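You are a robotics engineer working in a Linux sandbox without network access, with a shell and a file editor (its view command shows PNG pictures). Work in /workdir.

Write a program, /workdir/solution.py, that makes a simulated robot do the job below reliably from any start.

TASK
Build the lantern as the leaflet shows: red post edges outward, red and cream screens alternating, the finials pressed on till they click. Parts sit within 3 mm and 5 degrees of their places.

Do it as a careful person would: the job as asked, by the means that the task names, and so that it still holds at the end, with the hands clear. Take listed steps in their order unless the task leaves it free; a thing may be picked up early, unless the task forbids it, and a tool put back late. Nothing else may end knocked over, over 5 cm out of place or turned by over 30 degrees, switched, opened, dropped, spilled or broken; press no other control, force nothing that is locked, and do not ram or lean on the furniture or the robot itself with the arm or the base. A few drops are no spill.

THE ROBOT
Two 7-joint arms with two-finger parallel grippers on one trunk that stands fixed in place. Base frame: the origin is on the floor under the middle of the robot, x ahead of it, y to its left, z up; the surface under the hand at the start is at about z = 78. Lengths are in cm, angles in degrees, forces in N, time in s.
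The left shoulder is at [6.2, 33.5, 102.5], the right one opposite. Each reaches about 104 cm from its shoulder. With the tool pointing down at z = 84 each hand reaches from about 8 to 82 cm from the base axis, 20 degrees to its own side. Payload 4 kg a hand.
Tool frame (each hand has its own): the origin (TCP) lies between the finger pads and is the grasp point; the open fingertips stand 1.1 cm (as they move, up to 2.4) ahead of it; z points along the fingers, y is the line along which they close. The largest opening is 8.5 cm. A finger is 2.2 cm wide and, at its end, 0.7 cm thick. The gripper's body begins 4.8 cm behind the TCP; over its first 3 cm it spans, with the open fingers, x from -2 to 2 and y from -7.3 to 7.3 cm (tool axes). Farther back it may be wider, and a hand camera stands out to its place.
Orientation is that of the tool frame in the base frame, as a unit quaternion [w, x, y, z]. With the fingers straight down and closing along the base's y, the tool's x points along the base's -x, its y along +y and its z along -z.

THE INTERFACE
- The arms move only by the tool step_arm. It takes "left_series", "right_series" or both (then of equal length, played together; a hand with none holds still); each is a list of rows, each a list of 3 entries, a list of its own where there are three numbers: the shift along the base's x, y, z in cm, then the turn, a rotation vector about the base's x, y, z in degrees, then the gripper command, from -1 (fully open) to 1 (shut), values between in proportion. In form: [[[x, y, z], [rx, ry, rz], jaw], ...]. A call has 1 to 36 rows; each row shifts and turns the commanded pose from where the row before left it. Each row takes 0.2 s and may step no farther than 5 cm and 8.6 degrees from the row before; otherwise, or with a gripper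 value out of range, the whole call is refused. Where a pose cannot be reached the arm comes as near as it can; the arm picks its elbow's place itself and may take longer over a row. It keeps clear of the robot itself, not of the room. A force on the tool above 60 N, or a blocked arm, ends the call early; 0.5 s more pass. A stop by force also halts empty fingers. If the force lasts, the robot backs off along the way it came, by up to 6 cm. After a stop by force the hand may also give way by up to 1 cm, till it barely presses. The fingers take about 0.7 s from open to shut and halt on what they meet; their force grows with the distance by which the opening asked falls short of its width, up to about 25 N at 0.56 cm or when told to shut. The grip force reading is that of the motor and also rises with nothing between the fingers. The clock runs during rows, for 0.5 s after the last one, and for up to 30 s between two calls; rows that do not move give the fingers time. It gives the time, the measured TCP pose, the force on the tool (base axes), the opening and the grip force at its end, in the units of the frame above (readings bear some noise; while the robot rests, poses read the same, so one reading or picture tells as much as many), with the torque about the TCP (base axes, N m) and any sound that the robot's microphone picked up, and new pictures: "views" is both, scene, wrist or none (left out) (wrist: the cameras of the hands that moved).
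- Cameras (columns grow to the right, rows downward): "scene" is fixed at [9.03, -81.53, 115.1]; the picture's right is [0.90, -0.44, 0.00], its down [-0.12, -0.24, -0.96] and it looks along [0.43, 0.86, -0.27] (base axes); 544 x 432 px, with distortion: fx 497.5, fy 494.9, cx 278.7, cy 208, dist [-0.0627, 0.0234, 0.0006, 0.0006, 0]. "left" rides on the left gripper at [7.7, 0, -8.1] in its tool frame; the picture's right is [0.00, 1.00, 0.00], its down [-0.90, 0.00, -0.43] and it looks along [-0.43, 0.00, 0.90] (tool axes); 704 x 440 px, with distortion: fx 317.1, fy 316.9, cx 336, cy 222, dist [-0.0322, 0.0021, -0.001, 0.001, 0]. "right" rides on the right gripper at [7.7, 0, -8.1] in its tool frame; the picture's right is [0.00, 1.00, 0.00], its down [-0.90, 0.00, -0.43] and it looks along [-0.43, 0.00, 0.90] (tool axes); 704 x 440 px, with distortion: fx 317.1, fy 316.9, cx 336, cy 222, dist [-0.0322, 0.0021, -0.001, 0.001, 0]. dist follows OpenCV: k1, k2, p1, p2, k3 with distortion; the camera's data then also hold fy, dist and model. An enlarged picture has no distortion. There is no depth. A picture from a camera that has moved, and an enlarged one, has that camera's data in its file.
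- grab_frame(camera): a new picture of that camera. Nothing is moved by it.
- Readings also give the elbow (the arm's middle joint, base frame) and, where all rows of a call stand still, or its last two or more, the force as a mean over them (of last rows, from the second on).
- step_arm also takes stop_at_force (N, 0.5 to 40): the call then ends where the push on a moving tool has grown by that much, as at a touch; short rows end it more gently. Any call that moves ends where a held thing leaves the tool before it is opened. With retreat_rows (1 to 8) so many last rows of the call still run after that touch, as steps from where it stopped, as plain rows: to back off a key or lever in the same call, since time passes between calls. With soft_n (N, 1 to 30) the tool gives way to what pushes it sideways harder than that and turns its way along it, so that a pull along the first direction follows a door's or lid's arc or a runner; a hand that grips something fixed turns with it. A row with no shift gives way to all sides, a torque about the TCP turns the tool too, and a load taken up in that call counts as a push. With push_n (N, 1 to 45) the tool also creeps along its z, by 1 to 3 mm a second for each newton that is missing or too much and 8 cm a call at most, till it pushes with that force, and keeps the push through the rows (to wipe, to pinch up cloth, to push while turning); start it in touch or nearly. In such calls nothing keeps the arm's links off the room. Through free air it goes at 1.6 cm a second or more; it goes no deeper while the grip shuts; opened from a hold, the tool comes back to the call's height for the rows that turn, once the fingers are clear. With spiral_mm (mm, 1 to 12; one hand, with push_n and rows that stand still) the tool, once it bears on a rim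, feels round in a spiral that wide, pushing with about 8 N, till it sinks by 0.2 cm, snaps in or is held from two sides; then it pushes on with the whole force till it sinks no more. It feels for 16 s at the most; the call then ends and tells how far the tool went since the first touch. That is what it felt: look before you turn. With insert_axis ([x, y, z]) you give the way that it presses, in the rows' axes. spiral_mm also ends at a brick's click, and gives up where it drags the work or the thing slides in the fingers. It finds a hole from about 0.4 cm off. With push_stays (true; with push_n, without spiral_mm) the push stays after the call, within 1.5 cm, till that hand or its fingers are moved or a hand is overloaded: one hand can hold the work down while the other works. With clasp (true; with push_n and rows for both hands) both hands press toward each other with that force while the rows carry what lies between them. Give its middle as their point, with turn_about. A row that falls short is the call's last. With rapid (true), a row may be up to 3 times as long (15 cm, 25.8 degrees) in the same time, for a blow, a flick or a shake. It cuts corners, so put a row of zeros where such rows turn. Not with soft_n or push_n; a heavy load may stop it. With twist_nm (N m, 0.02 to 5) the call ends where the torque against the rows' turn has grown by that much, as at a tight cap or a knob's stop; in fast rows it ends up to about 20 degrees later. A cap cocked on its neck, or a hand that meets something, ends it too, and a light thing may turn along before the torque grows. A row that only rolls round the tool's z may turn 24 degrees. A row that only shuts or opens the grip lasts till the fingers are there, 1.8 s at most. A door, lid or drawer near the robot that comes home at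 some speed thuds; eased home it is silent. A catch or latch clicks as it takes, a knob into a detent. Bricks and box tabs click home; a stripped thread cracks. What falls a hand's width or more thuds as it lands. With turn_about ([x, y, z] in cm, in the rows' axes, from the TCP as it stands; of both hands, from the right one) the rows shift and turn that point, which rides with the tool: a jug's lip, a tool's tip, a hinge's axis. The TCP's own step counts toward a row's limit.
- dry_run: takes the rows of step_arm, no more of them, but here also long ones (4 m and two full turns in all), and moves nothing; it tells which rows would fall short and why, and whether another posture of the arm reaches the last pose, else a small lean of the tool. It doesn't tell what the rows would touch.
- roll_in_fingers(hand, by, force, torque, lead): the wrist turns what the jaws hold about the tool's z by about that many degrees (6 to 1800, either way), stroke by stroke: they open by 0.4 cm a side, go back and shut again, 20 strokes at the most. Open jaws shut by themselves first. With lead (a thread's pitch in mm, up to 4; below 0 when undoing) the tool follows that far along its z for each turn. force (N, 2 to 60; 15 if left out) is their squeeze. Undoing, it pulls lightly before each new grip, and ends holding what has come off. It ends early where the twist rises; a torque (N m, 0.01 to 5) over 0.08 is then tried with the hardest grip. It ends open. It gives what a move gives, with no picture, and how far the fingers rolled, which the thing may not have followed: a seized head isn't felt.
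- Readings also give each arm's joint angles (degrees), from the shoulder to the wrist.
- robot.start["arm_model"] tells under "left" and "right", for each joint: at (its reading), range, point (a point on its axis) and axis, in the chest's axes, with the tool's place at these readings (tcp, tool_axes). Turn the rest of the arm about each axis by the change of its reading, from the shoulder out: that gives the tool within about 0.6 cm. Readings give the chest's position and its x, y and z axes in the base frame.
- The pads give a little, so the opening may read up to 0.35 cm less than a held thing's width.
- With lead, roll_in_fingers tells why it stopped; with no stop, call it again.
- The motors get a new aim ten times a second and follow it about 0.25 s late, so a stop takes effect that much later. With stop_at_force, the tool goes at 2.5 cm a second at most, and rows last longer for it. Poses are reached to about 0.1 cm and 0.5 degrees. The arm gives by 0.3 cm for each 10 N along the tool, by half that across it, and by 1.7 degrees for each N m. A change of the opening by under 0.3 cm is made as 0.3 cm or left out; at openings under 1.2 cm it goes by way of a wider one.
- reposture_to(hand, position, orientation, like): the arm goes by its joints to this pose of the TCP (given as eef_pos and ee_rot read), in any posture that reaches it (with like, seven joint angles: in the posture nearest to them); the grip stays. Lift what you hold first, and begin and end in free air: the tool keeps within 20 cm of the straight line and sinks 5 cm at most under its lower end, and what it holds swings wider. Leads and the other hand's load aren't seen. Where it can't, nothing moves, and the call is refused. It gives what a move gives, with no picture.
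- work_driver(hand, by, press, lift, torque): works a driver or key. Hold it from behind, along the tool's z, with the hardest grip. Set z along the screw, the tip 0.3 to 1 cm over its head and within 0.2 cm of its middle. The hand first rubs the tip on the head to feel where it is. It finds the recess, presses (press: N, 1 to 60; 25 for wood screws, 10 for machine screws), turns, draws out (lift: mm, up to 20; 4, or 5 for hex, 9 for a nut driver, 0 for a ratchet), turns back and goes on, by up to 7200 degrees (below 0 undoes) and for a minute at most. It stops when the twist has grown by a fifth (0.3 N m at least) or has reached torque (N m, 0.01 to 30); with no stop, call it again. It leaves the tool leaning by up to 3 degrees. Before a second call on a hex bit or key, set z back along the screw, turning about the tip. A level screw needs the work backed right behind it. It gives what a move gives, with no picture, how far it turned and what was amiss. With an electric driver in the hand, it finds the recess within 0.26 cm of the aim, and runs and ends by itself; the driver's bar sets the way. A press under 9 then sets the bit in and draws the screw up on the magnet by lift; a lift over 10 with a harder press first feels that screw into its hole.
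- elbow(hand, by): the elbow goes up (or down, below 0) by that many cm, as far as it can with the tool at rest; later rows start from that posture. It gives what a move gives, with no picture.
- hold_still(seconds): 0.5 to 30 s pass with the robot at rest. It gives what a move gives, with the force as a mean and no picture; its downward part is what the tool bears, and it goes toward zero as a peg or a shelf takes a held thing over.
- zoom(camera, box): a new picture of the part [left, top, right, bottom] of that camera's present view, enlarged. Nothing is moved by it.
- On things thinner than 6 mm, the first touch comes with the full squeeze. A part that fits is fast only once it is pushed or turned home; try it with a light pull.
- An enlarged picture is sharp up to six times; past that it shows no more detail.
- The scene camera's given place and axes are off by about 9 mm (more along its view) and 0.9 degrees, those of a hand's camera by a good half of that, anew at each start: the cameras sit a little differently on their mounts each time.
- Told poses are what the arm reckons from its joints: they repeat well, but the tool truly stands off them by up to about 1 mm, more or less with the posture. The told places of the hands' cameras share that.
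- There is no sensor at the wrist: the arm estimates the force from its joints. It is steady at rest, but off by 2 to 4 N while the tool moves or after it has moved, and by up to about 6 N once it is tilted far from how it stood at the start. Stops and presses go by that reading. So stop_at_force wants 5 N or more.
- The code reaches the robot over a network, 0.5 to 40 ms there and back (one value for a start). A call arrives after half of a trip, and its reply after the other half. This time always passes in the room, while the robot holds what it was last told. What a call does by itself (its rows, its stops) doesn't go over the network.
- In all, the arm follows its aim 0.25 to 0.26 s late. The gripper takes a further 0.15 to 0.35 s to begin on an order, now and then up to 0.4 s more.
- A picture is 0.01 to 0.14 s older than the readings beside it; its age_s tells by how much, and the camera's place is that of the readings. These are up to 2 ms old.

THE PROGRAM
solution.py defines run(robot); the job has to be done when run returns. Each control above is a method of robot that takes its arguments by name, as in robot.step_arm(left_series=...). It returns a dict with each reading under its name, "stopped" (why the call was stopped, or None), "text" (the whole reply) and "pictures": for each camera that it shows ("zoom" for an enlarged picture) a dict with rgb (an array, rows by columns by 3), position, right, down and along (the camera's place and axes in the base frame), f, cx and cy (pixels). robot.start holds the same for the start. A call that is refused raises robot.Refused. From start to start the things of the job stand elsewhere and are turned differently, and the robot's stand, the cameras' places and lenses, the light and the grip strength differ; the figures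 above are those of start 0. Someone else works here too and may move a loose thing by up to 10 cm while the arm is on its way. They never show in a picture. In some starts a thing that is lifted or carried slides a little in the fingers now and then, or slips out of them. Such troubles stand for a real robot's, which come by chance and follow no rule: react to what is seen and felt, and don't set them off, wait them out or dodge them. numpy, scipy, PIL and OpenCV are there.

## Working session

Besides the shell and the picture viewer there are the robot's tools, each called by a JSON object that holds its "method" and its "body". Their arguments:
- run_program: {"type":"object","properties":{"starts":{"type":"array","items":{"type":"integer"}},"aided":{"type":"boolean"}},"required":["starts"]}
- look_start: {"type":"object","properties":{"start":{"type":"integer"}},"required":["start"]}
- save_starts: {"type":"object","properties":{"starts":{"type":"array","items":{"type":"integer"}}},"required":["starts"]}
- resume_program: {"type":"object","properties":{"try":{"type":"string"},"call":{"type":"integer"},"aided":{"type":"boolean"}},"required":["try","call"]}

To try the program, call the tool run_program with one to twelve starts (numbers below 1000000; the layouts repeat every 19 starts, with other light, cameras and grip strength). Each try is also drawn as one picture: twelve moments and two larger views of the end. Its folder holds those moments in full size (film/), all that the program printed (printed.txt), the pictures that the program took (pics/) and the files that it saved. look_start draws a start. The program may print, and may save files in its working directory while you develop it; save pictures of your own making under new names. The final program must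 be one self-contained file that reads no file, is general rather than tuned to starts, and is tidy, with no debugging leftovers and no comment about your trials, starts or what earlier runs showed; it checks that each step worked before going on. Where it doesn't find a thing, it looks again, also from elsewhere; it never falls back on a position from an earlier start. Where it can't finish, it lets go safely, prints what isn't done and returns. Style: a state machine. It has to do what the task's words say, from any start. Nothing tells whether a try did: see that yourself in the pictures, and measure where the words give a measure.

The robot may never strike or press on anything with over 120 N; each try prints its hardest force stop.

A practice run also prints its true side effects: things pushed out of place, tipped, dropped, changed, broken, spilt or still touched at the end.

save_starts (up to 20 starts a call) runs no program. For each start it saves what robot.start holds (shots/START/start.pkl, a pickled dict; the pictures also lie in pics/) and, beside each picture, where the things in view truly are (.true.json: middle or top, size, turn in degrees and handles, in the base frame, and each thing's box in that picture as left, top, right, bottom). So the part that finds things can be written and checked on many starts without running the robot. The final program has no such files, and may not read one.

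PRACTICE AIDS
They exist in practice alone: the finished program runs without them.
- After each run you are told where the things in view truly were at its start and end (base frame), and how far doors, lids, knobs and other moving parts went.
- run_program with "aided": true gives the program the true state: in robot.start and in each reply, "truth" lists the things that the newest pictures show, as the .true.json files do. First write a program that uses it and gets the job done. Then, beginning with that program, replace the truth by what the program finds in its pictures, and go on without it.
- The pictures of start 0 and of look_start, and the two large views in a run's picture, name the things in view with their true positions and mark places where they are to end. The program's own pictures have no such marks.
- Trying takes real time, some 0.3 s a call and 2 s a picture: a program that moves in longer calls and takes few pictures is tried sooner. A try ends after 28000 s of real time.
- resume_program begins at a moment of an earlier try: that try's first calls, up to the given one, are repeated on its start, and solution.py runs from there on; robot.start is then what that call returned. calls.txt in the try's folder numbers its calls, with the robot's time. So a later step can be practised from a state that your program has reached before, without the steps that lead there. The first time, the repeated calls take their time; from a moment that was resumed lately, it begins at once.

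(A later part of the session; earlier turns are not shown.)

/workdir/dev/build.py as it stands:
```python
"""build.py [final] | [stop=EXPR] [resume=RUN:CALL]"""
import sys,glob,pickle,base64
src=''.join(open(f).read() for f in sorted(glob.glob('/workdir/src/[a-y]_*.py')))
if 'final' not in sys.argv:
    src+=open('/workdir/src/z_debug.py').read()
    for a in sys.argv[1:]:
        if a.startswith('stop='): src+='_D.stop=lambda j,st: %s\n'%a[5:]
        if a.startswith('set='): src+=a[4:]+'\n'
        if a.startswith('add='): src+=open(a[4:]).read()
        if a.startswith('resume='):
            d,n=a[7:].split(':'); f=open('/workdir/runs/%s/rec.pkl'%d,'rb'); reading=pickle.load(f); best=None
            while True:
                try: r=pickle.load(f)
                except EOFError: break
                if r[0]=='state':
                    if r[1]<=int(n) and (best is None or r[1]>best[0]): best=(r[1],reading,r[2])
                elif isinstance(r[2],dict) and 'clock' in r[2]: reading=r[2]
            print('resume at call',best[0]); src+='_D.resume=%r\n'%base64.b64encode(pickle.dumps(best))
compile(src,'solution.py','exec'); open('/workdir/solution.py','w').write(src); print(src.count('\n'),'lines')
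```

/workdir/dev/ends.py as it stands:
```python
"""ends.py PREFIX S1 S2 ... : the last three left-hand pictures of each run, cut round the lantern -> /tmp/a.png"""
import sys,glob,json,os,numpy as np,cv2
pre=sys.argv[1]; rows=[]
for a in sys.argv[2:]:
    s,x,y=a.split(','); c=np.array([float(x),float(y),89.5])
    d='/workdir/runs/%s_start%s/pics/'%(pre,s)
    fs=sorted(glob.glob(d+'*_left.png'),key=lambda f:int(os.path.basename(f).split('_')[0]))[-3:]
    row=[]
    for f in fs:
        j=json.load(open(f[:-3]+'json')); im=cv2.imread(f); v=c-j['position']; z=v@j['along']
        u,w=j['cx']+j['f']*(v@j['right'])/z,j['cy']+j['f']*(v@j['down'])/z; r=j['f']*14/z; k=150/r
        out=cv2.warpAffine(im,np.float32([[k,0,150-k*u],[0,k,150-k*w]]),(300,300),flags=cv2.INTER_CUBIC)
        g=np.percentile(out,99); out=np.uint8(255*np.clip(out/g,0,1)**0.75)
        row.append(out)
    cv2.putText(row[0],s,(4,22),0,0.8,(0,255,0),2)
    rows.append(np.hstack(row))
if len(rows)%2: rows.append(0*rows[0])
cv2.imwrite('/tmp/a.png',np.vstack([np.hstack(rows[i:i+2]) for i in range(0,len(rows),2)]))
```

```bash
cd /workdir; rm -f /tmp/a.png; python3 dev/ends.py 030 84,51.3,-2.3 85,51.1,-2.1 86,51.1,-3.3 87,39.2,-9.1 88,43.0,-1.4 89,51.0,-3.7 && cp /tmp/a.png /tmp/ends_a.png; rm -f /tmp/a.png; python3 dev/ends.py 030 90,48.5,-2.0 91,51.3,-2.7 92,48.1,-2.1 93,46.8,-6.9 94,39.5,-1.2 95,44.6,-2.9 && cp /tmp/a.png /tmp/ends_b.png; ls -la /tmp/ends_*.png; ls runs/030_start84; head -c 600 runs/030_start84/calls.txt
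```

```text
-rw-r--r-- 1 agent agent 2850878 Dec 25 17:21 /tmp/ends_a.png
-rw-r--r-- 1 agent agent 2844601 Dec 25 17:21 /tmp/ends_b.png
calls.txt
film
film.png
pics
printed.txt
solution.py
1 1.8 s step_arm
2 5.8 s reposture_to
3 5.8 s dry_run
4 7.4 s step_arm
5 7.4 s grab_frame
6 8.7 s dry_run
7 10.5 s step_arm
8 10.5 s grab_frame
9 11.4 s dry_run
10 13.5 s step_arm
11 13.6 s dry_run
12 15.3 s step_arm
13 15.3 s grab_frame
14 15.4 s dry_run
15 18.8 s step_arm
16 18.8 s grab_frame
17 18.9 s dry_run
18 22.2 s step_arm
19 22.2 s grab_frame
20 22.3 s dry_run
21 25.6 s step_arm
22 25.7 s grab_frame
23 43.0 s dry_run
24 44.5 s step_arm
25 44.6 s dry_run
26 46.7 s step_arm
27 46.8 s grab_frame
28 46.8 s dry_run
29 50.2 s step_arm
30 50.2 s grab_frame
31 50.3 s dry_run
32 53.6 s step_ar
```

View /tmp/ends_a.png

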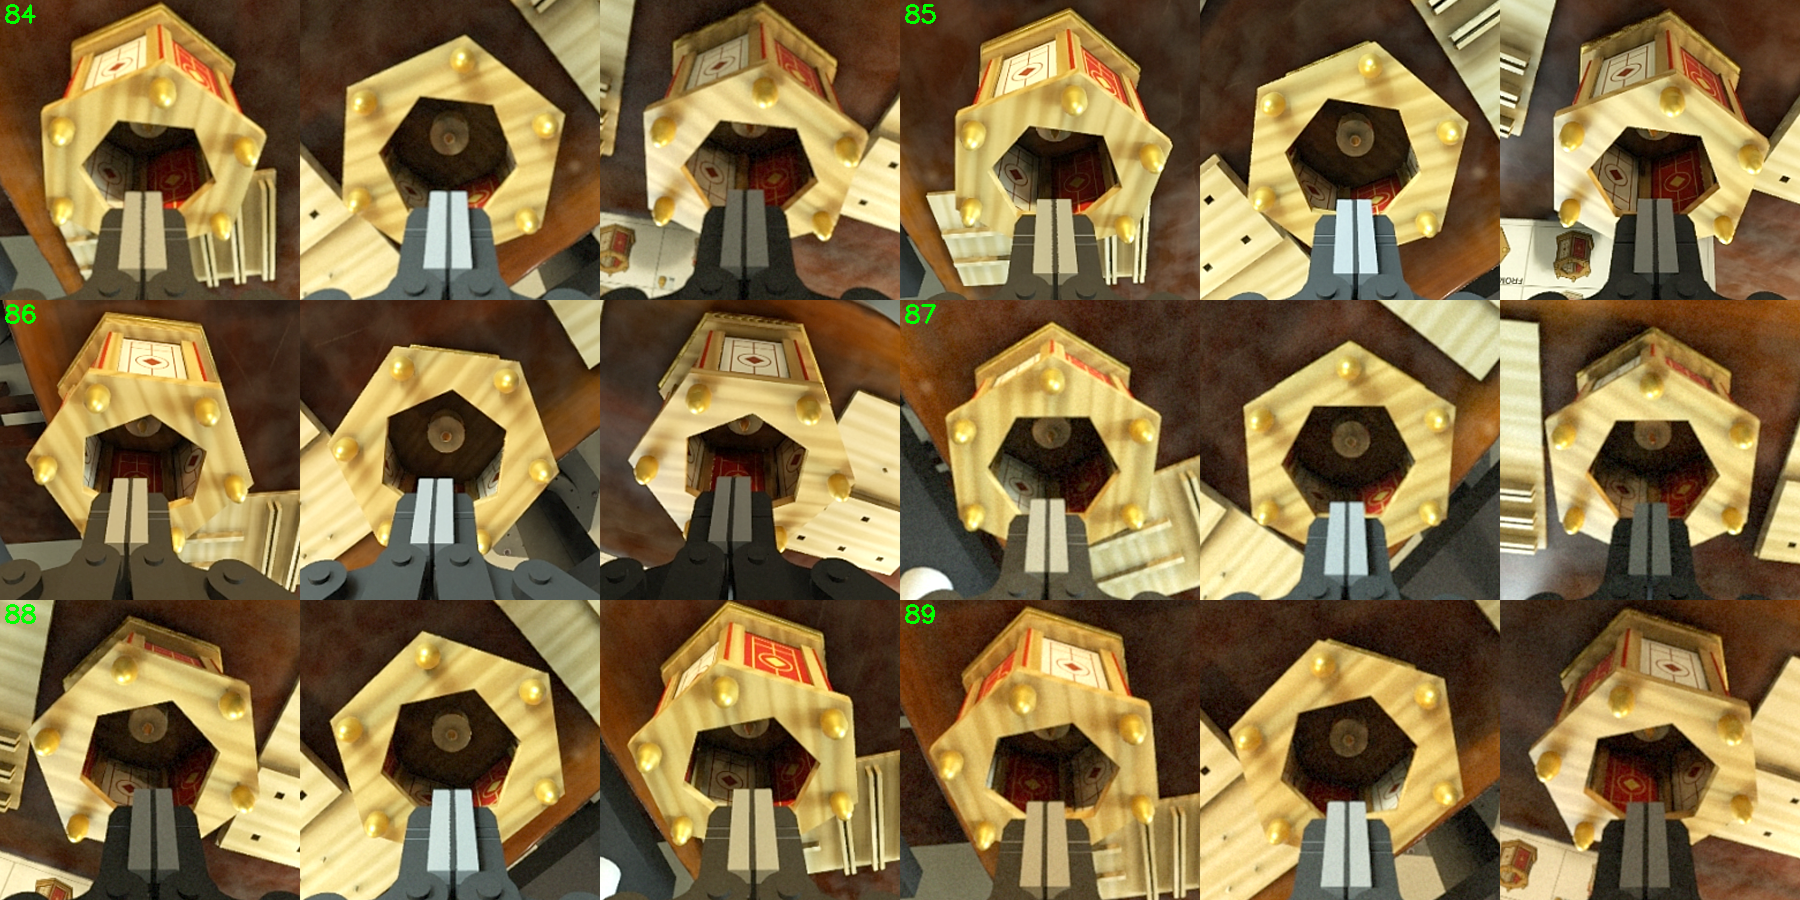

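View /tmp/ends_b.png

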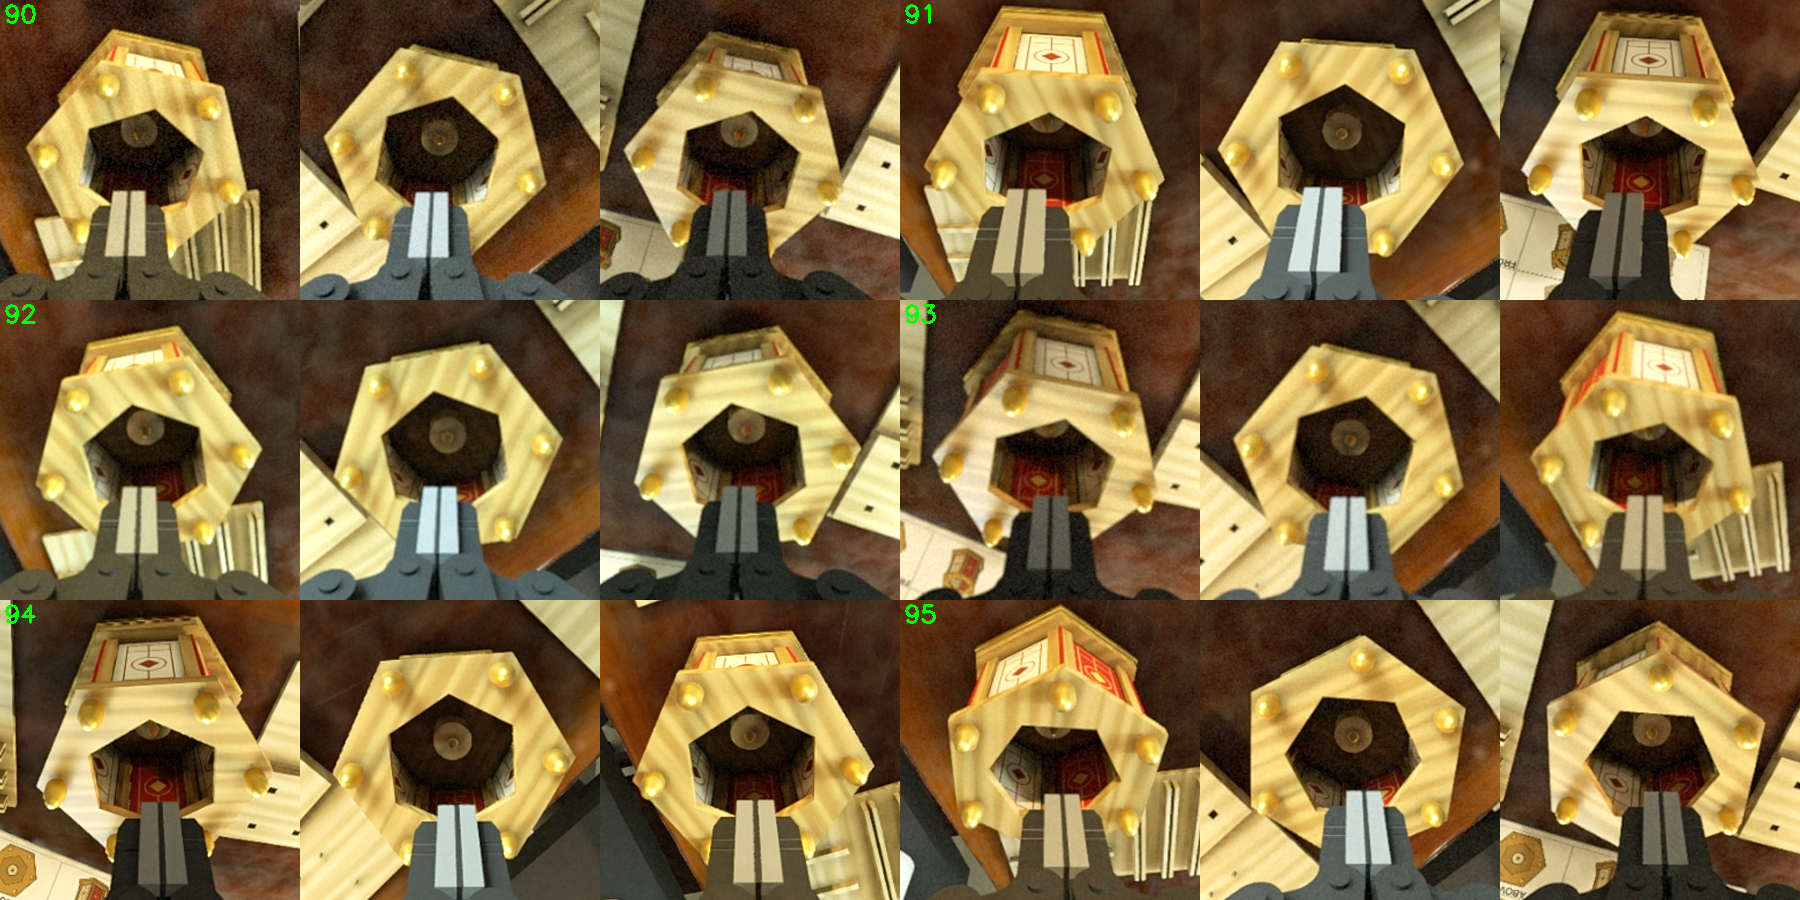

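View /workdir/runs/030_start84/film.png

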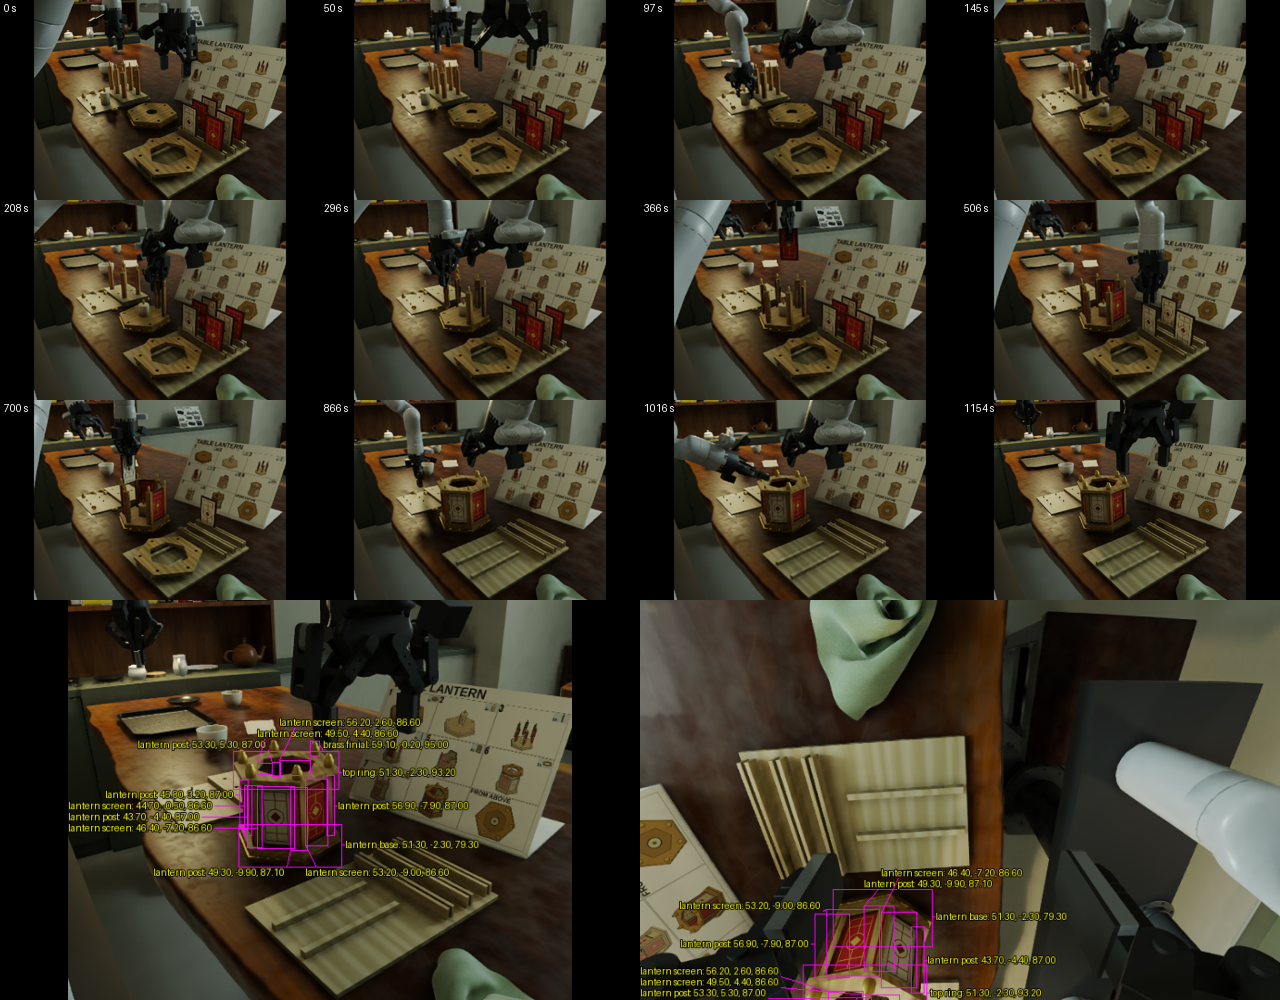

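```bash
cd /workdir; python3 dev/build.py
```

```text
2985 lines
```

{"method": "run_program", "body": {"starts": [96,97,98,99,100,101,102,103,104,105,106,107], "aided": true}}

```text
start 96: the program ran to its end; ended at 905 s after 565 calls; force stops 0; side effects: none; picture: runs/031_start96/film.png
truly, at the start (base frame, cm): lantern base middle [52.5, -8.2, 79.3], turned 178.0 degrees; battery candle middle [37.8, 14.6, 82.8], turned -31.0 degrees; top ring middle [45.1, -33.3, 80.5], turned -93.0 degrees; lantern post middle [56.3, 28.2, 86.7], turned -100.0 degrees; lantern screen middle [57.3, -39.3, 84.7], turned -93.0 degrees; lantern post middle [55.1, 21.3, 86.7], turned -100.0 degrees; lantern screen middle [57.9, -28.9, 84.7], turned -93.0 degrees; lantern post middle [53.9, 14.4, 86.7], turned -100.0 degrees; lantern screen middle [62.4, -29.1, 84.7], turned -93.0 degrees; lantern post middle [63.2, 27.0, 86.7], turned -100.0 degrees; lantern screen middle [61.8, -39.5, 84.7], turned -93.0 degrees; lantern post middle [62.0, 20.1, 86.7], turned -100.0 degrees; lantern screen middle [66.3, -39.8, 84.7], turned -93.0 degrees; lantern post middle [60.8, 13.2, 86.7], turned -100.0 degrees; lantern screen middle [66.9, -29.4, 84.7], turned -93.0 degrees; brass finial middle [51.3, 26.9, 79.7], turned -92.0 degrees
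truly, at the end (base frame, cm): lantern base middle [50.0, -5.2, 79.3], turned 178.0 degrees; battery candle middle [50.1, -5.1, 83.2], turned -123.0 degrees; top ring middle [50.1, -5.2, 93.2], turned -122.0 degrees; lantern post middle [57.9, -5.5, 87.0], turned -2.0 degrees; lantern screen middle [44.2, -1.5, 86.6], turned -122.0 degrees; lantern post middle [53.8, -12.1, 87.0], turned -62.0 degrees; lantern screen middle [50.4, 1.7, 86.6], turned 178.0 degrees; lantern post middle [54.3, 1.5, 87.0], turned 58.0 degrees; lantern screen middle [49.9, -12.2, 86.6], turned 178.0 degrees; lantern post middle [46.4, 1.7, 87.1], turned 118.0 degrees; lantern screen middle [43.9, -8.4, 86.6], turned -62.0 degrees; lantern post middle [45.9, -11.9, 87.0], turned -123.0 degrees; lantern screen middle [56.2, -1.9, 86.6], turned -62.0 degrees; lantern post middle [42.2, -4.9, 87.0], turned 178.0 degrees; lantern screen middle [56.0, -8.9, 86.6], turned -122.0 degrees; brass finial middle [54.3, 1.6, 95.0], turned -123.0 degrees
the lantern is built

start 97: the program ran to its end; ended at 885 s after 553 calls; force stops 0; side effects: none; picture: runs/031_start97/film.png
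truly, at the start (base frame, cm): lantern base middle [41.6, -2.2, 79.3], turned 87.0 degrees; battery candle middle [42.4, 17.0, 82.8], turned -156.0 degrees; top ring middle [39.3, -26.0, 80.5], turned -92.0 degrees; lantern post middle [48.0, 32.1, 86.7], turned -90.0 degrees; lantern screen middle [51.7, -31.5, 84.7], turned -92.0 degrees; lantern post middle [48.0, 25.1, 86.7], turned -90.0 degrees; lantern screen middle [52.0, -21.1, 84.7], turned -92.0 degrees; lantern post middle [48.0, 18.1, 86.7], turned -90.0 degrees; lantern screen middle [56.5, -21.2, 84.7], turned -92.0 degrees; lantern post middle [55.0, 32.1, 86.7], turned -90.0 degrees; lantern screen middle [56.2, -31.6, 84.7], turned -92.0 degrees; lantern post middle [55.0, 25.1, 86.7], turned -90.0 degrees; lantern screen middle [60.7, -31.7, 84.7], turned -92.0 degrees; lantern post middle [55.0, 18.1, 86.7], turned -90.0 degrees; lantern screen middle [61.0, -21.3, 84.7], turned -92.0 degrees; brass finial middle [34.0, 33.5, 80.0], turned -90.0 degrees
truly, at the end (base frame, cm): lantern base middle [41.6, -2.2, 79.3], turned 87.0 degrees; battery candle middle [41.6, -2.3, 83.2], turned -159.0 degrees; top ring middle [41.6, -2.2, 93.2], turned -93.0 degrees; lantern post middle [48.7, 1.3, 87.0], turned 27.0 degrees; lantern screen middle [34.7, -1.8, 86.6], turned -93.0 degrees; lantern post middle [48.2, -6.5, 87.1], turned -33.0 degrees; lantern screen middle [37.9, -8.0, 86.6], turned -34.0 degrees; lantern post middle [42.1, 5.6, 87.0], turned 86.0 degrees; lantern screen middle [44.8, -8.4, 86.6], turned -153.0 degrees; lantern post middle [34.7, -5.8, 87.0], turned -153.0 degrees; lantern screen middle [48.5, -2.6, 86.6], turned -93.0 degrees; lantern post middle [41.2, -10.1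, 87.0], turned -92.0 degrees; lantern screen middle [45.4, 3.6, 86.6], turned -33.0 degrees; lantern post middle [35.0, 2.1, 87.1], turned 147.0 degrees; lantern screen middle [38.6, 4.0, 86.6], turned -153.0 degrees; brass finial middle [34.5, -5.9, 95.0], turned -94.0 degrees
the lantern is built

start 98: the program ran to its end; ended at 947 s after 597 calls; force stops 0; side effects: none; picture: runs/031_start98/film.png
truly, at the start (base frame, cm): lantern base middle [51.7, -0.9, 79.3], turned -95.0 degrees; battery candle middle [41.9, 21.9, 82.8], turned 146.0 degrees; top ring middle [40.1, -29.2, 80.5], turned -88.0 degrees; lantern post middle [48.0, 32.1, 86.7], turned -90.0 degrees; lantern screen middle [52.8, -33.9, 84.7], turned -88.0 degrees; lantern post middle [48.0, 25.1, 86.7], turned -90.0 degrees; lantern screen middle [52.4, -23.5, 84.7], turned -88.0 degrees; lantern post middle [48.0, 18.1, 86.7], turned -90.0 degrees; lantern screen middle [56.9, -23.3, 84.7], turned -88.0 degrees; lantern post middle [55.0, 32.1, 86.7], turned -90.0 degrees; lantern screen middle [57.3, -33.7, 84.7], turned -88.0 degrees; lantern post middle [55.0, 25.1, 86.7], turned -90.0 degrees; lantern screen middle [61.8, -33.6, 84.7], turned -88.0 degrees; lantern post middle [55.0, 18.1, 86.7], turned -90.0 degrees; lantern screen middle [61.4, -23.2, 84.7], turned -88.0 degrees; brass finial middle [33.8, 31.6, 79.7], turned -128.0 degrees
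truly, at the end (base frame, cm): lantern base middle [50.4, -1.5, 79.3], turned -95.0 degrees; battery candle middle [50.4, -1.4, 83.2], turned -129.0 degrees; top ring middle [50.4, -1.6, 93.2], turned -95.0 degrees; lantern post middle [57.5, 1.9, 87.0], turned 25.0 degrees; lantern screen middle [53.5, -7.8, 86.6], turned -154.0 degrees; lantern post middle [49.8, -9.4, 87.1], turned -95.0 degrees; lantern screen middle [47.5, 4.7, 86.6], turned -154.0 degrees; lantern post middle [51.1, 6.3, 87.0], turned 85.0 degrees; lantern screen middle [43.5, -0.9, 86.6], turned -94.0 degrees; lantern post middle [43.9, 2.9, 87.1], turned 145.0 degrees; lantern screen middle [46.5, -7.2, 86.6], turned -34.0 degrees; lantern post middle [56.9, -6.0, 87.0], turned -35.0 degrees; lantern screen middle [54.4, 4.2, 86.6], turned -35.0 degrees; lantern post middle [43.3, -4.9, 87.0], turned -156.0 degrees; brass finial middle [57.7, 1.9, 95.0], turned 116.0 degrees; brass finial middle [51.1, 6.5, 95.0], turned -138.0 degrees
the lantern is built

start 99: the program ran to its end; ended at 1017 s after 649 calls; force stops 0; side effects: none; picture: runs/031_start99/film.png
truly, at the start (base frame, cm): lantern base middle [47.3, -2.3, 79.3], turned 7.0 degrees; battery candle middle [41.2, 8.5, 80.6], turned 175.0 degrees; top ring middle [40.2, -25.5, 80.5], turned -94.0 degrees; lantern post middle [48.0, 32.1, 86.7], turned -90.0 degrees; lantern screen middle [52.3, -31.4, 84.7], turned -94.0 degrees; lantern post middle [48.0, 25.1, 86.7], turned -90.0 degrees; lantern screen middle [53.0, -21.1, 84.7], turned -94.0 degrees; lantern post middle [48.0, 18.1, 86.7], turned -90.0 degrees; lantern screen middle [57.5, -21.3, 84.7], turned -94.0 degrees; lantern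 post middle [55.0, 32.1, 86.7], turned -90.0 degrees; lantern screen middle [56.8, -31.7, 84.7], turned -94.0 degrees; lantern post middle [55.0, 25.1, 86.7], turned -90.0 degrees; lantern screen middle [61.3, -32.0, 84.7], turned -94.0 degrees; lantern post middle [55.0, 18.1, 86.7], turned -90.0 degrees; lantern screen middle [62.0, -21.6, 84.7], turned -94.0 degrees; brass finial middle [34.4, 35.7, 79.7], turned 109.0 degrees
truly, at the end (base frame, cm): lantern base middle [47.3, -2.3, 79.3], turned 7.0 degrees; battery candle middle [47.3, -2.3, 83.2], turned 113.0 degrees; top ring middle [47.3, -2.3, 93.2], turned -113.0 degrees; lantern post middle [42.6, 4.0, 87.1], turned 127.0 degrees; lantern screen middle [52.7, 1.9, 86.6], turned -53.0 degrees; lantern post middle [52.0, -8.5, 87.1], turned -53.0 degrees; lantern screen middle [53.6, -5.0, 86.6], turned -113.0 degrees; lantern post middle [50.3, 5.0, 87.0], turned 67.0 degrees; lantern screen middle [48.1, -9.1, 86.6], turned -173.0 degrees; lantern post middle [55.1, -1.3, 87.0], turned 7.0 degrees; lantern screen middle [46.4, 4.6, 86.6], turned -173.0 degrees; lantern post middle [44.2, -9.5, 87.0], turned -113.0 degrees; lantern post middle [39.5, -3.2, 87.0], turned -173.0 degrees; lantern screen middle [41.8, -6.4, 86.6], turned -53.0 degrees; brass finial middle [55.2, -1.3, 95.0], turned -174.0 degrees; brass finial middle [42.5, 4.0, 95.0], turned 6.0 degrees
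take: the part slipped out of the fingers
take: the finial lies otherwise than it seemed
choose: no finial can be taken
relay: the part slipped out of the fingers
the lantern is built

start 100: the program ran to its end; ended at 898 s after 573 calls; force stops 0; side effects: none; picture: runs/031_start100/film.png
truly, at the start (base frame, cm): lantern base middle [44.8, -2.2, 79.3], turned -83.0 degrees; battery candle middle [35.7, 17.4, 82.8], turned 38.0 degrees; top ring middle [39.7, -28.1, 80.5], turned -85.0 degrees; lantern post middle [48.0, 32.1, 86.7], turned -90.0 degrees; lantern screen middle [52.6, -32.2, 84.7], turned -85.0 degrees; lantern post middle [48.0, 25.1, 86.7], turned -90.0 degrees; lantern screen middle [51.7, -21.8, 84.7], turned -85.0 degrees; lantern post middle [48.0, 18.1, 86.7], turned -90.0 degrees; lantern screen middle [56.2, -21.4, 84.7], turned -85.0 degrees; lantern post middle [55.0, 32.1, 86.7], turned -90.0 degrees; lantern screen middle [57.1, -31.8, 84.7], turned -85.0 degrees; lantern post middle [55.0, 25.1, 86.7], turned -90.0 degrees; lantern screen middle [61.6, -31.4, 84.7], turned -85.0 degrees; lantern post middle [55.0, 18.1, 86.7], turned -90.0 degrees; lantern screen middle [60.6, -21.0, 84.7], turned -85.0 degrees; brass finial middle [43.3, 35.4, 79.7], turned -49.0 degrees
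truly, at the end (base frame, cm): lantern base middle [44.8, -2.2, 79.3], turned -83.0 degrees; battery candle middle [44.7, -2.3, 83.2], turned 44.0 degrees; top ring middle [44.9, -2.2, 93.2], turned -84.0 degrees; lantern post middle [38.6, -6.9, 87.0], turned -144.0 degrees; lantern screen middle [40.8, 3.4, 86.6], turned -143.0 degrees; lantern post middle [45.8, -10.0, 87.0], turned -85.0 degrees; lantern screen middle [49.0, -7.8, 86.6], turned -143.0 degrees; lantern post middle [37.7, 0.9, 87.1], turned 157.0 degrees; lantern screen middle [42.1, -8.5, 86.6], turned -23.0 degrees; lantern post middle [52.1, -5.3, 87.1], turned -23.0 degrees; lantern screen middle [47.7, 4.2, 86.6], turned -23.0 degrees; lantern post middle [51.2, 2.5, 87.0], turned 36.0 degrees; lantern post middle [44.0, 5.6, 87.0], turned 97.0 degrees; lantern screen middle [38.0, -2.9, 86.6], turned -83.0 degrees; brass finial middle [37.6, 1.0, 95.0], turned 156.0 degrees; brass finial middle [52.2, -5.3, 95.0], turned 171.0 degrees
take: the finial is not where it was
the lantern is built

start 101: the program ran to its end; ended at 639 s after 326 calls; force stops 0; side effects: none; picture: runs/031_start101/film.png
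truly, at the start (base frame, cm): lantern base middle [50.1, -6.9, 79.3], turned -89.0 degrees; battery candle middle [28.9, 5.6, 82.0], turned -28.0 degrees; top ring middle [34.4, -34.2, 80.5], turned -92.0 degrees; lantern post middle [43.0, 27.2, 86.7], turned -90.0 degrees; lantern screen middle [46.7, -39.7, 84.7], turned -92.0 degrees; lantern post middle [43.0, 20.2, 86.7], turned -90.0 degrees; lantern screen middle [47.0, -29.3, 84.7], turned -92.0 degrees; lantern post middle [43.0, 13.2, 86.7], turned -90.0 degrees; lantern screen middle [51.5, -29.5, 84.7], turned -92.0 degrees; lantern post middle [50.0, 27.2, 86.7], turned -90.0 degrees; lantern screen middle [51.2, -39.9, 84.7], turned -92.0 degrees; lantern post middle [50.0, 20.2, 86.7], turned -90.0 degrees; lantern screen middle [55.7, -40.0, 84.7], turned -92.0 degrees; lantern post middle [50.0, 13.2, 86.7], turned -90.0 degrees; lantern screen middle [56.0, -29.6, 84.7], turned -92.0 degrees; brass finial middle [38.6, 27.1, 79.7], turned 40.0 degrees
truly, at the end (base frame, cm): lantern base middle [49.1, -5.7, 79.3], turned -89.0 degrees; battery candle middle [49.1, -5.7, 83.2], turned -116.0 degrees; top ring middle [34.4, -34.2, 80.5], turned -92.0 degrees; lantern post middle [49.0, 2.2, 87.0], turned 91.0 degrees; lantern screen middle [46.7, -39.7, 84.7], turned -92.0 degrees; lantern post middle [44.9, 4.5, 78.8], turned 113.0 degrees; lantern screen middle [47.0, -29.3, 84.7], turned -92.0 degrees; lantern post middle [55.8, -1.7, 87.0], turned 31.0 degrees; lantern screen middle [51.5, -29.5, 84.7], turned -92.0 degrees; lantern post middle [42.3, -9.6, 87.0], turned -149.0 degrees; lantern screen middle [51.2, -39.9, 84.7], turned -92.0 degrees; lantern post middle [55.9, -9.5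, 87.0], turned -30.0 degrees; lantern screen middle [55.7, -40.0, 84.7], turned -92.0 degrees; lantern post middle [49.1, -13.5, 87.0], turned -89.0 degrees; lantern screen middle [56.0, -29.6, 84.7], turned -92.0 degrees; brass finial middle [38.6, 27.1, 79.7], turned 40.0 degrees
carry: the part slipped out of the fingers
choose: no post can be taken
choose: no post can be taken
choose: no post can be taken
not done: post not in place, red screen not in place, red screen not in place, red screen not in place, cream screen not in place, cream screen not in place, cream screen not in place, ring not in place, finial not in place, finial not in place, finial not in place, finial not in place, finial not in place, finial not in place

start 102: the program ran to its end; ended at 999 s after 661 calls; force stops 0; side effects: none; picture: runs/031_start102/film.png
truly, at the start (base frame, cm): lantern base middle [50.8, -0.3, 79.3], turned 13.0 degrees; battery candle middle [34.6, 10.4, 82.0], turned 37.0 degrees; top ring middle [39.6, -28.1, 80.5], turned -95.0 degrees; lantern post middle [50.6, 33.3, 86.7], turned -92.0 degrees; lantern screen middle [51.7, -34.2, 84.7], turned -95.0 degrees; lantern post middle [50.3, 26.3, 86.7], turned -92.0 degrees; lantern screen middle [52.5, -23.9, 84.7], turned -95.0 degrees; lantern post middle [50.0, 19.3, 86.7], turned -92.0 degrees; lantern screen middle [57.0, -24.2, 84.7], turned -95.0 degrees; lantern post middle [57.6, 33.0, 86.7], turned -92.0 degrees; lantern screen middle [56.2, -34.6, 84.7], turned -95.0 degrees; lantern post middle [57.3, 26.0, 86.7], turned -92.0 degrees; lantern screen middle [60.6, -34.9, 84.7], turned -95.0 degrees; lantern post middle [57.0, 19.0, 86.7], turned -92.0 degrees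; lantern screen middle [61.5, -24.6, 84.7], turned -95.0 degrees; brass finial middle [46.1, 31.9, 79.7], turned 11.0 degrees
truly, at the end (base frame, cm): lantern base middle [50.0, -0.7, 79.3], turned 13.0 degrees; battery candle middle [50.0, -0.6, 83.2], turned -55.0 degrees; top ring middle [50.0, -0.7, 93.2], turned -107.0 degrees; lantern post middle [42.3, -2.5, 87.1], turned -167.0 degrees; lantern screen middle [51.6, -7.5, 86.6], turned -167.0 degrees; lantern post middle [55.4, -6.5, 87.0], turned -47.0 degrees; lantern screen middle [44.9, -5.4, 86.6], turned -47.0 degrees; lantern post middle [47.7, -8.2, 87.0], turned -107.0 degrees; lantern screen middle [43.4, 1.4, 86.6], turned -107.0 degrees; lantern post middle [44.7, 5.0, 87.0], turned 133.0 degrees; lantern screen middle [56.7, -2.7, 86.6], turned -108.0 degrees; lantern post middle [57.7, 1.0, 87.1], turned 13.0 degrees; lantern screen middle [55.1, 4.0, 86.6], turned -47.0 degrees; lantern post middle [52.3, 6.8, 87.0], turned 73.0 degrees; lantern screen middle [48.5, 6.1, 86.6], turned -167.0 degrees; brass finial middle [44.6, 5.2, 95.0], turned -152.0 degrees
take: the fingers did not get the finial
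take: the finial is not where it was
the lantern is built

start 103: the program ran to its end; ended at 935 s after 589 calls; force stops 0; side effects: none; picture: runs/031_start103/film.png
truly, at the start (base frame, cm): lantern base middle [55.0, -1.8, 79.3], turned 16.0 degrees; battery candle middle [44.7, 20.0, 82.8], turned -166.0 degrees; top ring middle [44.4, -28.1, 80.5], turned -87.0 degrees; lantern post middle [53.0, 32.2, 86.7], turned -90.0 degrees; lantern screen middle [57.1, -32.7, 84.7], turned -87.0 degrees; lantern post middle [53.0, 25.2, 86.7], turned -90.0 degrees; lantern screen middle [56.6, -22.3, 84.7], turned -87.0 degrees; lantern post middle [53.0, 18.2, 86.7], turned -90.0 degrees; lantern screen middle [61.1, -22.1, 84.7], turned -87.0 degrees; lantern post middle [60.0, 32.2, 86.7], turned -90.0 degrees; lantern screen middle [61.6, -32.5, 84.7], turned -87.0 degrees; lantern post middle [60.0, 25.2, 86.7], turned -90.0 degrees; lantern screen middle [66.1, -32.3, 84.7], turned -87.0 degrees; lantern post middle [60.0, 18.2, 86.7], turned -90.0 degrees; lantern screen middle [65.6, -21.9, 84.7], turned -87.0 degrees; brass finial middle [39.0, 33.5, 80.0], turned -90.0 degrees
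truly, at the end (base frame, cm): lantern base middle [51.3, -2.3, 79.3], turned 15.0 degrees; battery candle middle [51.3, -2.1, 83.2], turned 75.0 degrees; top ring middle [51.4, -2.3, 93.2], turned -105.0 degrees; lantern post middle [43.8, -4.3, 87.0], turned -164.0 degrees; lantern screen middle [53.2, -8.9, 86.6], turned -164.0 degrees; lantern post middle [57.0, -7.8, 87.1], turned -44.0 degrees; lantern screen middle [58.1, -4.0, 86.6], turned -104.0 degrees; lantern post middle [53.3, 5.4, 87.0], turned 75.0 degrees; lantern screen middle [44.6, -0.4, 86.6], turned -105.0 degrees; lantern post middle [45.8, 3.3, 87.1], turned 135.0 degrees; lantern screen middle [49.6, 4.5, 86.6], turned -165.0 degrees; lantern post middle [59.0, -0.2, 87.0], turned 15.0 degrees; lantern screen middle [56.2, 2.7, 86.6], turned -45.0 degrees; lantern post middle [49.3, -9.9, 87.0], turned -104.0 degrees; lantern screen middle [46.4, -7.1, 86.6], turned -45.0 degrees; brass finial middle [59.1, -0.2, 95.0], turned -90.0 degrees
the lantern is built

start 104: the program ran to its end; ended at 861 s after 554 calls; force stops 0; side effects: none; picture: runs/031_start104/film.png
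truly, at the start (base frame, cm): lantern base middle [51.1, -2.1, 79.3], turned 14.0 degrees; battery candle middle [41.5, 15.2, 82.8], turned -173.0 degrees; top ring middle [39.3, -26.4, 80.5], turned -92.0 degrees; lantern post middle [48.0, 32.1, 86.7], turned -90.0 degrees; lantern screen middle [51.6, -32.0, 84.7], turned -92.0 degrees; lantern post middle [48.0, 25.1, 86.7], turned -90.0 degrees; lantern screen middle [51.9, -21.6, 84.7], turned -92.0 degrees; lantern post middle [48.0, 18.1, 86.7], turned -90.0 degrees; lantern screen middle [56.4, -21.7, 84.7], turned -92.0 degrees; lantern post middle [55.0, 32.1, 86.7], turned -90.0 degrees; lantern screen middle [56.1, -32.1, 84.7], turned -92.0 degrees; lantern post middle [55.0, 25.1, 86.7], turned -90.0 degrees; lantern screen middle [60.6, -32.3, 84.7], turned -92.0 degrees; lantern post middle [55.0, 18.1, 86.7], turned -90.0 degrees; lantern screen middle [60.9, -21.9, 84.7], turned -92.0 degrees; brass finial middle [31.7, 18.1, 79.7], turned -179.0 degrees
truly, at the end (base frame, cm): lantern base middle [51.1, -2.1, 79.3], turned 14.0 degrees; battery candle middle [51.0, -2.2, 83.2], turned -174.0 degrees; top ring middle [51.1, -2.1, 93.2], turned -107.0 degrees; lantern post middle [43.5, -3.9, 87.0], turned -167.0 degrees; lantern screen middle [56.1, 2.7, 86.6], turned -47.0 degrees; lantern post middle [56.5, -7.8, 87.1], turned -46.0 degrees; lantern screen middle [57.7, -4.1, 86.6], turned -107.0 degrees; lantern post middle [53.3, 5.4, 87.0], turned 74.0 degrees; lantern screen middle [44.4, -0.1, 86.6], turned -107.0 degrees; lantern post middle [48.8, -9.6, 87.0], turned -106.0 degrees; lantern screen middle [49.5, 4.6, 86.6], turned -167.0 degrees; lantern post middle [58.7, -0.3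, 87.0], turned 13.0 degrees; lantern screen middle [52.6, -8.9, 86.6], turned -166.0 degrees; lantern post middle [45.7, 3.6, 87.1], turned 133.0 degrees; lantern screen middle [46.0, -6.8, 86.6], turned -47.0 degrees; brass finial middle [43.3, -3.9, 95.0], turned 74.0 degrees
the lantern is built

start 105: the program ran to its end; ended at 774 s after 488 calls; force stops 0; side effects: none; picture: runs/031_start105/film.png
truly, at the start (base frame, cm): lantern base middle [68.2, -6.7, 79.3], turned 108.0 degrees; battery candle middle [52.8, 3.0, 80.0], turned 1.0 degrees; top ring middle [54.0, -32.1, 80.5], turned -93.0 degrees; lantern post middle [63.0, 27.1, 86.7], turned -90.0 degrees; lantern screen middle [66.2, -38.0, 84.7], turned -93.0 degrees; lantern post middle [63.0, 20.1, 86.7], turned -90.0 degrees; lantern screen middle [66.8, -27.6, 84.7], turned -93.0 degrees; lantern post middle [63.0, 13.1, 86.7], turned -90.0 degrees; lantern screen middle [71.3, -27.8, 84.7], turned -93.0 degrees; lantern post middle [70.0, 27.1, 86.7], turned -90.0 degrees; lantern screen middle [70.7, -38.2, 84.7], turned -93.0 degrees; lantern post middle [70.0, 20.1, 86.7], turned -90.0 degrees; lantern screen middle [75.2, -38.4, 84.7], turned -93.0 degrees; lantern post middle [70.0, 13.1, 86.7], turned -90.0 degrees; lantern screen middle [75.8, -28.0, 84.7], turned -93.0 degrees; brass finial middle [58.4, 27.9, 79.7], turned 1.0 degrees
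truly, at the end (base frame, cm): lantern base middle [51.7, -3.5, 79.3], turned 104.0 degrees; battery candle middle [51.7, -3.5, 83.2], turned -163.0 degrees; top ring middle [54.0, -32.1, 80.5], turned -93.0 degrees; lantern post middle [59.3, -5.6, 87.0], turned -16.0 degrees; lantern screen middle [66.2, -38.0, 84.7], turned -93.0 degrees; lantern post middle [57.3, 2.0, 87.0], turned 44.0 degrees; lantern screen middle [66.8, -27.6, 84.7], turned -93.0 degrees; lantern post middle [53.6, -11.1, 87.0], turned -76.0 degrees; lantern screen middle [71.3, -27.8, 84.7], turned -93.0 degrees; lantern post middle [46.0, -9.0, 87.0], turned -136.0 degrees; lantern screen middle [70.7, -38.2, 84.7], turned -93.0 degrees; lantern post middle [59.3, 7.4, 78.8], turned 84.0 degrees; lantern screen middle [75.2, -38.4, 84.7], turned -93.0 degrees; lantern post middle [70.0, 13.1, 86.7], turned -90.0 degrees; lantern screen middle [75.8, -28.0, 84.7], turned -93.0 degrees; brass finial middle [58.4, 27.9, 79.7], turned 2.0 degrees
carry: the part slipped out of the fingers
take: the post lies otherwise than it seemed
check: the post is not in its place
insert: the post does not go in
insert: the post does not go in
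insert: the post does not go in
insert: the post does not go in
not done: post not in place, post not in place, red screen not in place, red screen not in place, red screen not in place, cream screen not in place, cream screen not in place, cream screen not in place, ring not in place, finial not in place, finial not in place, finial not in place, finial not in place, finial not in place, finial not in place

start 106: the program ran to its end; ended at 858 s after 556 calls; force stops 0; side effects: none; picture: runs/031_start106/film.png
truly, at the start (base frame, cm): lantern base middle [39.2, -9.1, 79.3], turned -171.0 degrees; battery candle middle [35.9, 5.4, 82.0], turned 93.0 degrees; top ring middle [40.1, -33.8, 80.5], turned -88.0 degrees; lantern post middle [48.0, 27.1, 86.7], turned -90.0 degrees; lantern screen middle [52.8, -38.4, 84.7], turned -88.0 degrees; lantern post middle [48.0, 20.1, 86.7], turned -90.0 degrees; lantern screen middle [52.4, -28.1, 84.7], turned -88.0 degrees; lantern post middle [48.0, 13.1, 86.7], turned -90.0 degrees; lantern screen middle [56.9, -27.9, 84.7], turned -88.0 degrees; lantern post middle [55.0, 27.1, 86.7], turned -90.0 degrees; lantern screen middle [57.3, -38.3, 84.7], turned -88.0 degrees; lantern post middle [55.0, 20.1, 86.7], turned -90.0 degrees; lantern screen middle [61.8, -38.1, 84.7], turned -88.0 degrees; lantern post middle [55.0, 13.1, 86.7], turned -90.0 degrees; lantern screen middle [61.4, -27.7, 84.7], turned -88.0 degrees; brass finial middle [31.4, 27.9, 79.7], turned -39.0 degrees
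truly, at the end (base frame, cm): lantern base middle [39.2, -9.1, 79.3], turned -171.0 degrees; battery candle middle [39.1, -9.1, 83.2], turned 104.0 degrees; top ring middle [39.3, -9.1, 93.2], turned -111.0 degrees; lantern post middle [34.3, -2.9, 87.0], turned 129.0 degrees; lantern screen middle [40.4, -15.9, 86.6], turned -171.0 degrees; lantern post middle [36.4, -16.4, 87.0], turned -111.0 degrees; lantern screen middle [38.2, -2.2, 86.6], turned -171.0 degrees; lantern post middle [42.1, -1.7, 87.0], turned 69.0 degrees; lantern screen middle [32.8, -6.5, 86.6], turned -111.0 degrees; lantern post middle [47.0, -7.9, 87.0], turned 9.0 degrees; lantern screen middle [45.8, -11.5, 86.6], turned -111.0 degrees; lantern post middle [44.2, -15.2, 87.0], turned -51.0 degrees; lantern screen middle [44.7, -4.7, 86.6], turned -51.0 degrees; lantern post middle [31.5, -10.3, 87.0], turned -171.0 degrees; lantern screen middle [33.9, -13.4, 86.6], turned -51.0 degrees; brass finial middle [42.2, -1.6, 95.0], turned 174.0 degrees
carry: the part slipped out of the fingers
the lantern is built

start 107: the program ran to its end; ended at 894 s after 571 calls; force stops 0; side effects: none; picture: runs/031_start107/film.png
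truly, at the start (base frame, cm): lantern base middle [43.0, -1.4, 79.3], turned -91.0 degrees; battery candle middle [32.0, 22.4, 82.8], turned -45.0 degrees; top ring middle [39.4, -25.2, 80.5], turned -90.0 degrees; lantern post middle [48.0, 32.1, 86.7], turned -90.0 degrees; lantern screen middle [51.9, -30.4, 84.7], turned -90.0 degrees; lantern post middle [48.0, 25.1, 86.7], turned -90.0 degrees; lantern screen middle [51.8, -20.0, 84.7], turned -90.0 degrees; lantern post middle [48.0, 18.1, 86.7], turned -90.0 degrees; lantern screen middle [56.3, -19.9, 84.7], turned -90.0 degrees; lantern post middle [55.0, 32.1, 86.7], turned -90.0 degrees; lantern screen middle [56.4, -30.3, 84.7], turned -90.0 degrees; lantern post middle [55.0, 25.1, 86.7], turned -90.0 degrees; lantern screen middle [60.9, -30.3, 84.7], turned -90.0 degrees; lantern post middle [55.0, 18.1, 86.7], turned -90.0 degrees; lantern screen middle [60.8, -19.9, 84.7], turned -90.0 degrees; brass finial middle [34.5, 32.3, 79.7], turned 169.0 degrees
truly, at the end (base frame, cm): lantern base middle [43.0, -1.4, 79.3], turned -91.0 degrees; battery candle middle [42.9, -1.4, 83.2], turned -31.0 degrees; top ring middle [43.0, -1.4, 93.2], turned -91.0 degrees; lantern post middle [49.8, -5.4, 87.0], turned -31.0 degrees; lantern screen middle [46.4, -7.4, 86.6], turned -151.0 degrees; lantern post middle [36.3, 2.7, 87.0], turned 149.0 degrees; lantern screen middle [39.6, 4.7, 86.6], turned -151.0 degrees; lantern post middle [49.9, 2.5, 87.0], turned 29.0 degrees; lantern screen middle [36.1, -1.3, 86.6], turned -91.0 degrees; lantern post middle [36.2, -5.2, 87.0], turned -151.0 degrees; lantern post middle [42.9, -9.2, 87.1], turned -92.0 degrees; lantern screen middle [46.5, 4.7,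 86.6], turned -31.0 degrees; lantern post middle [43.1, 6.5, 87.1], turned 89.0 degrees; lantern screen middle [39.4, -7.3, 86.6], turned -31.0 degrees; brass finial middle [42.9, -9.4, 95.0], turned 162.0 degrees; brass finial middle [36.0, -5.3, 95.0], turned 161.0 degrees
the lantern is built
```

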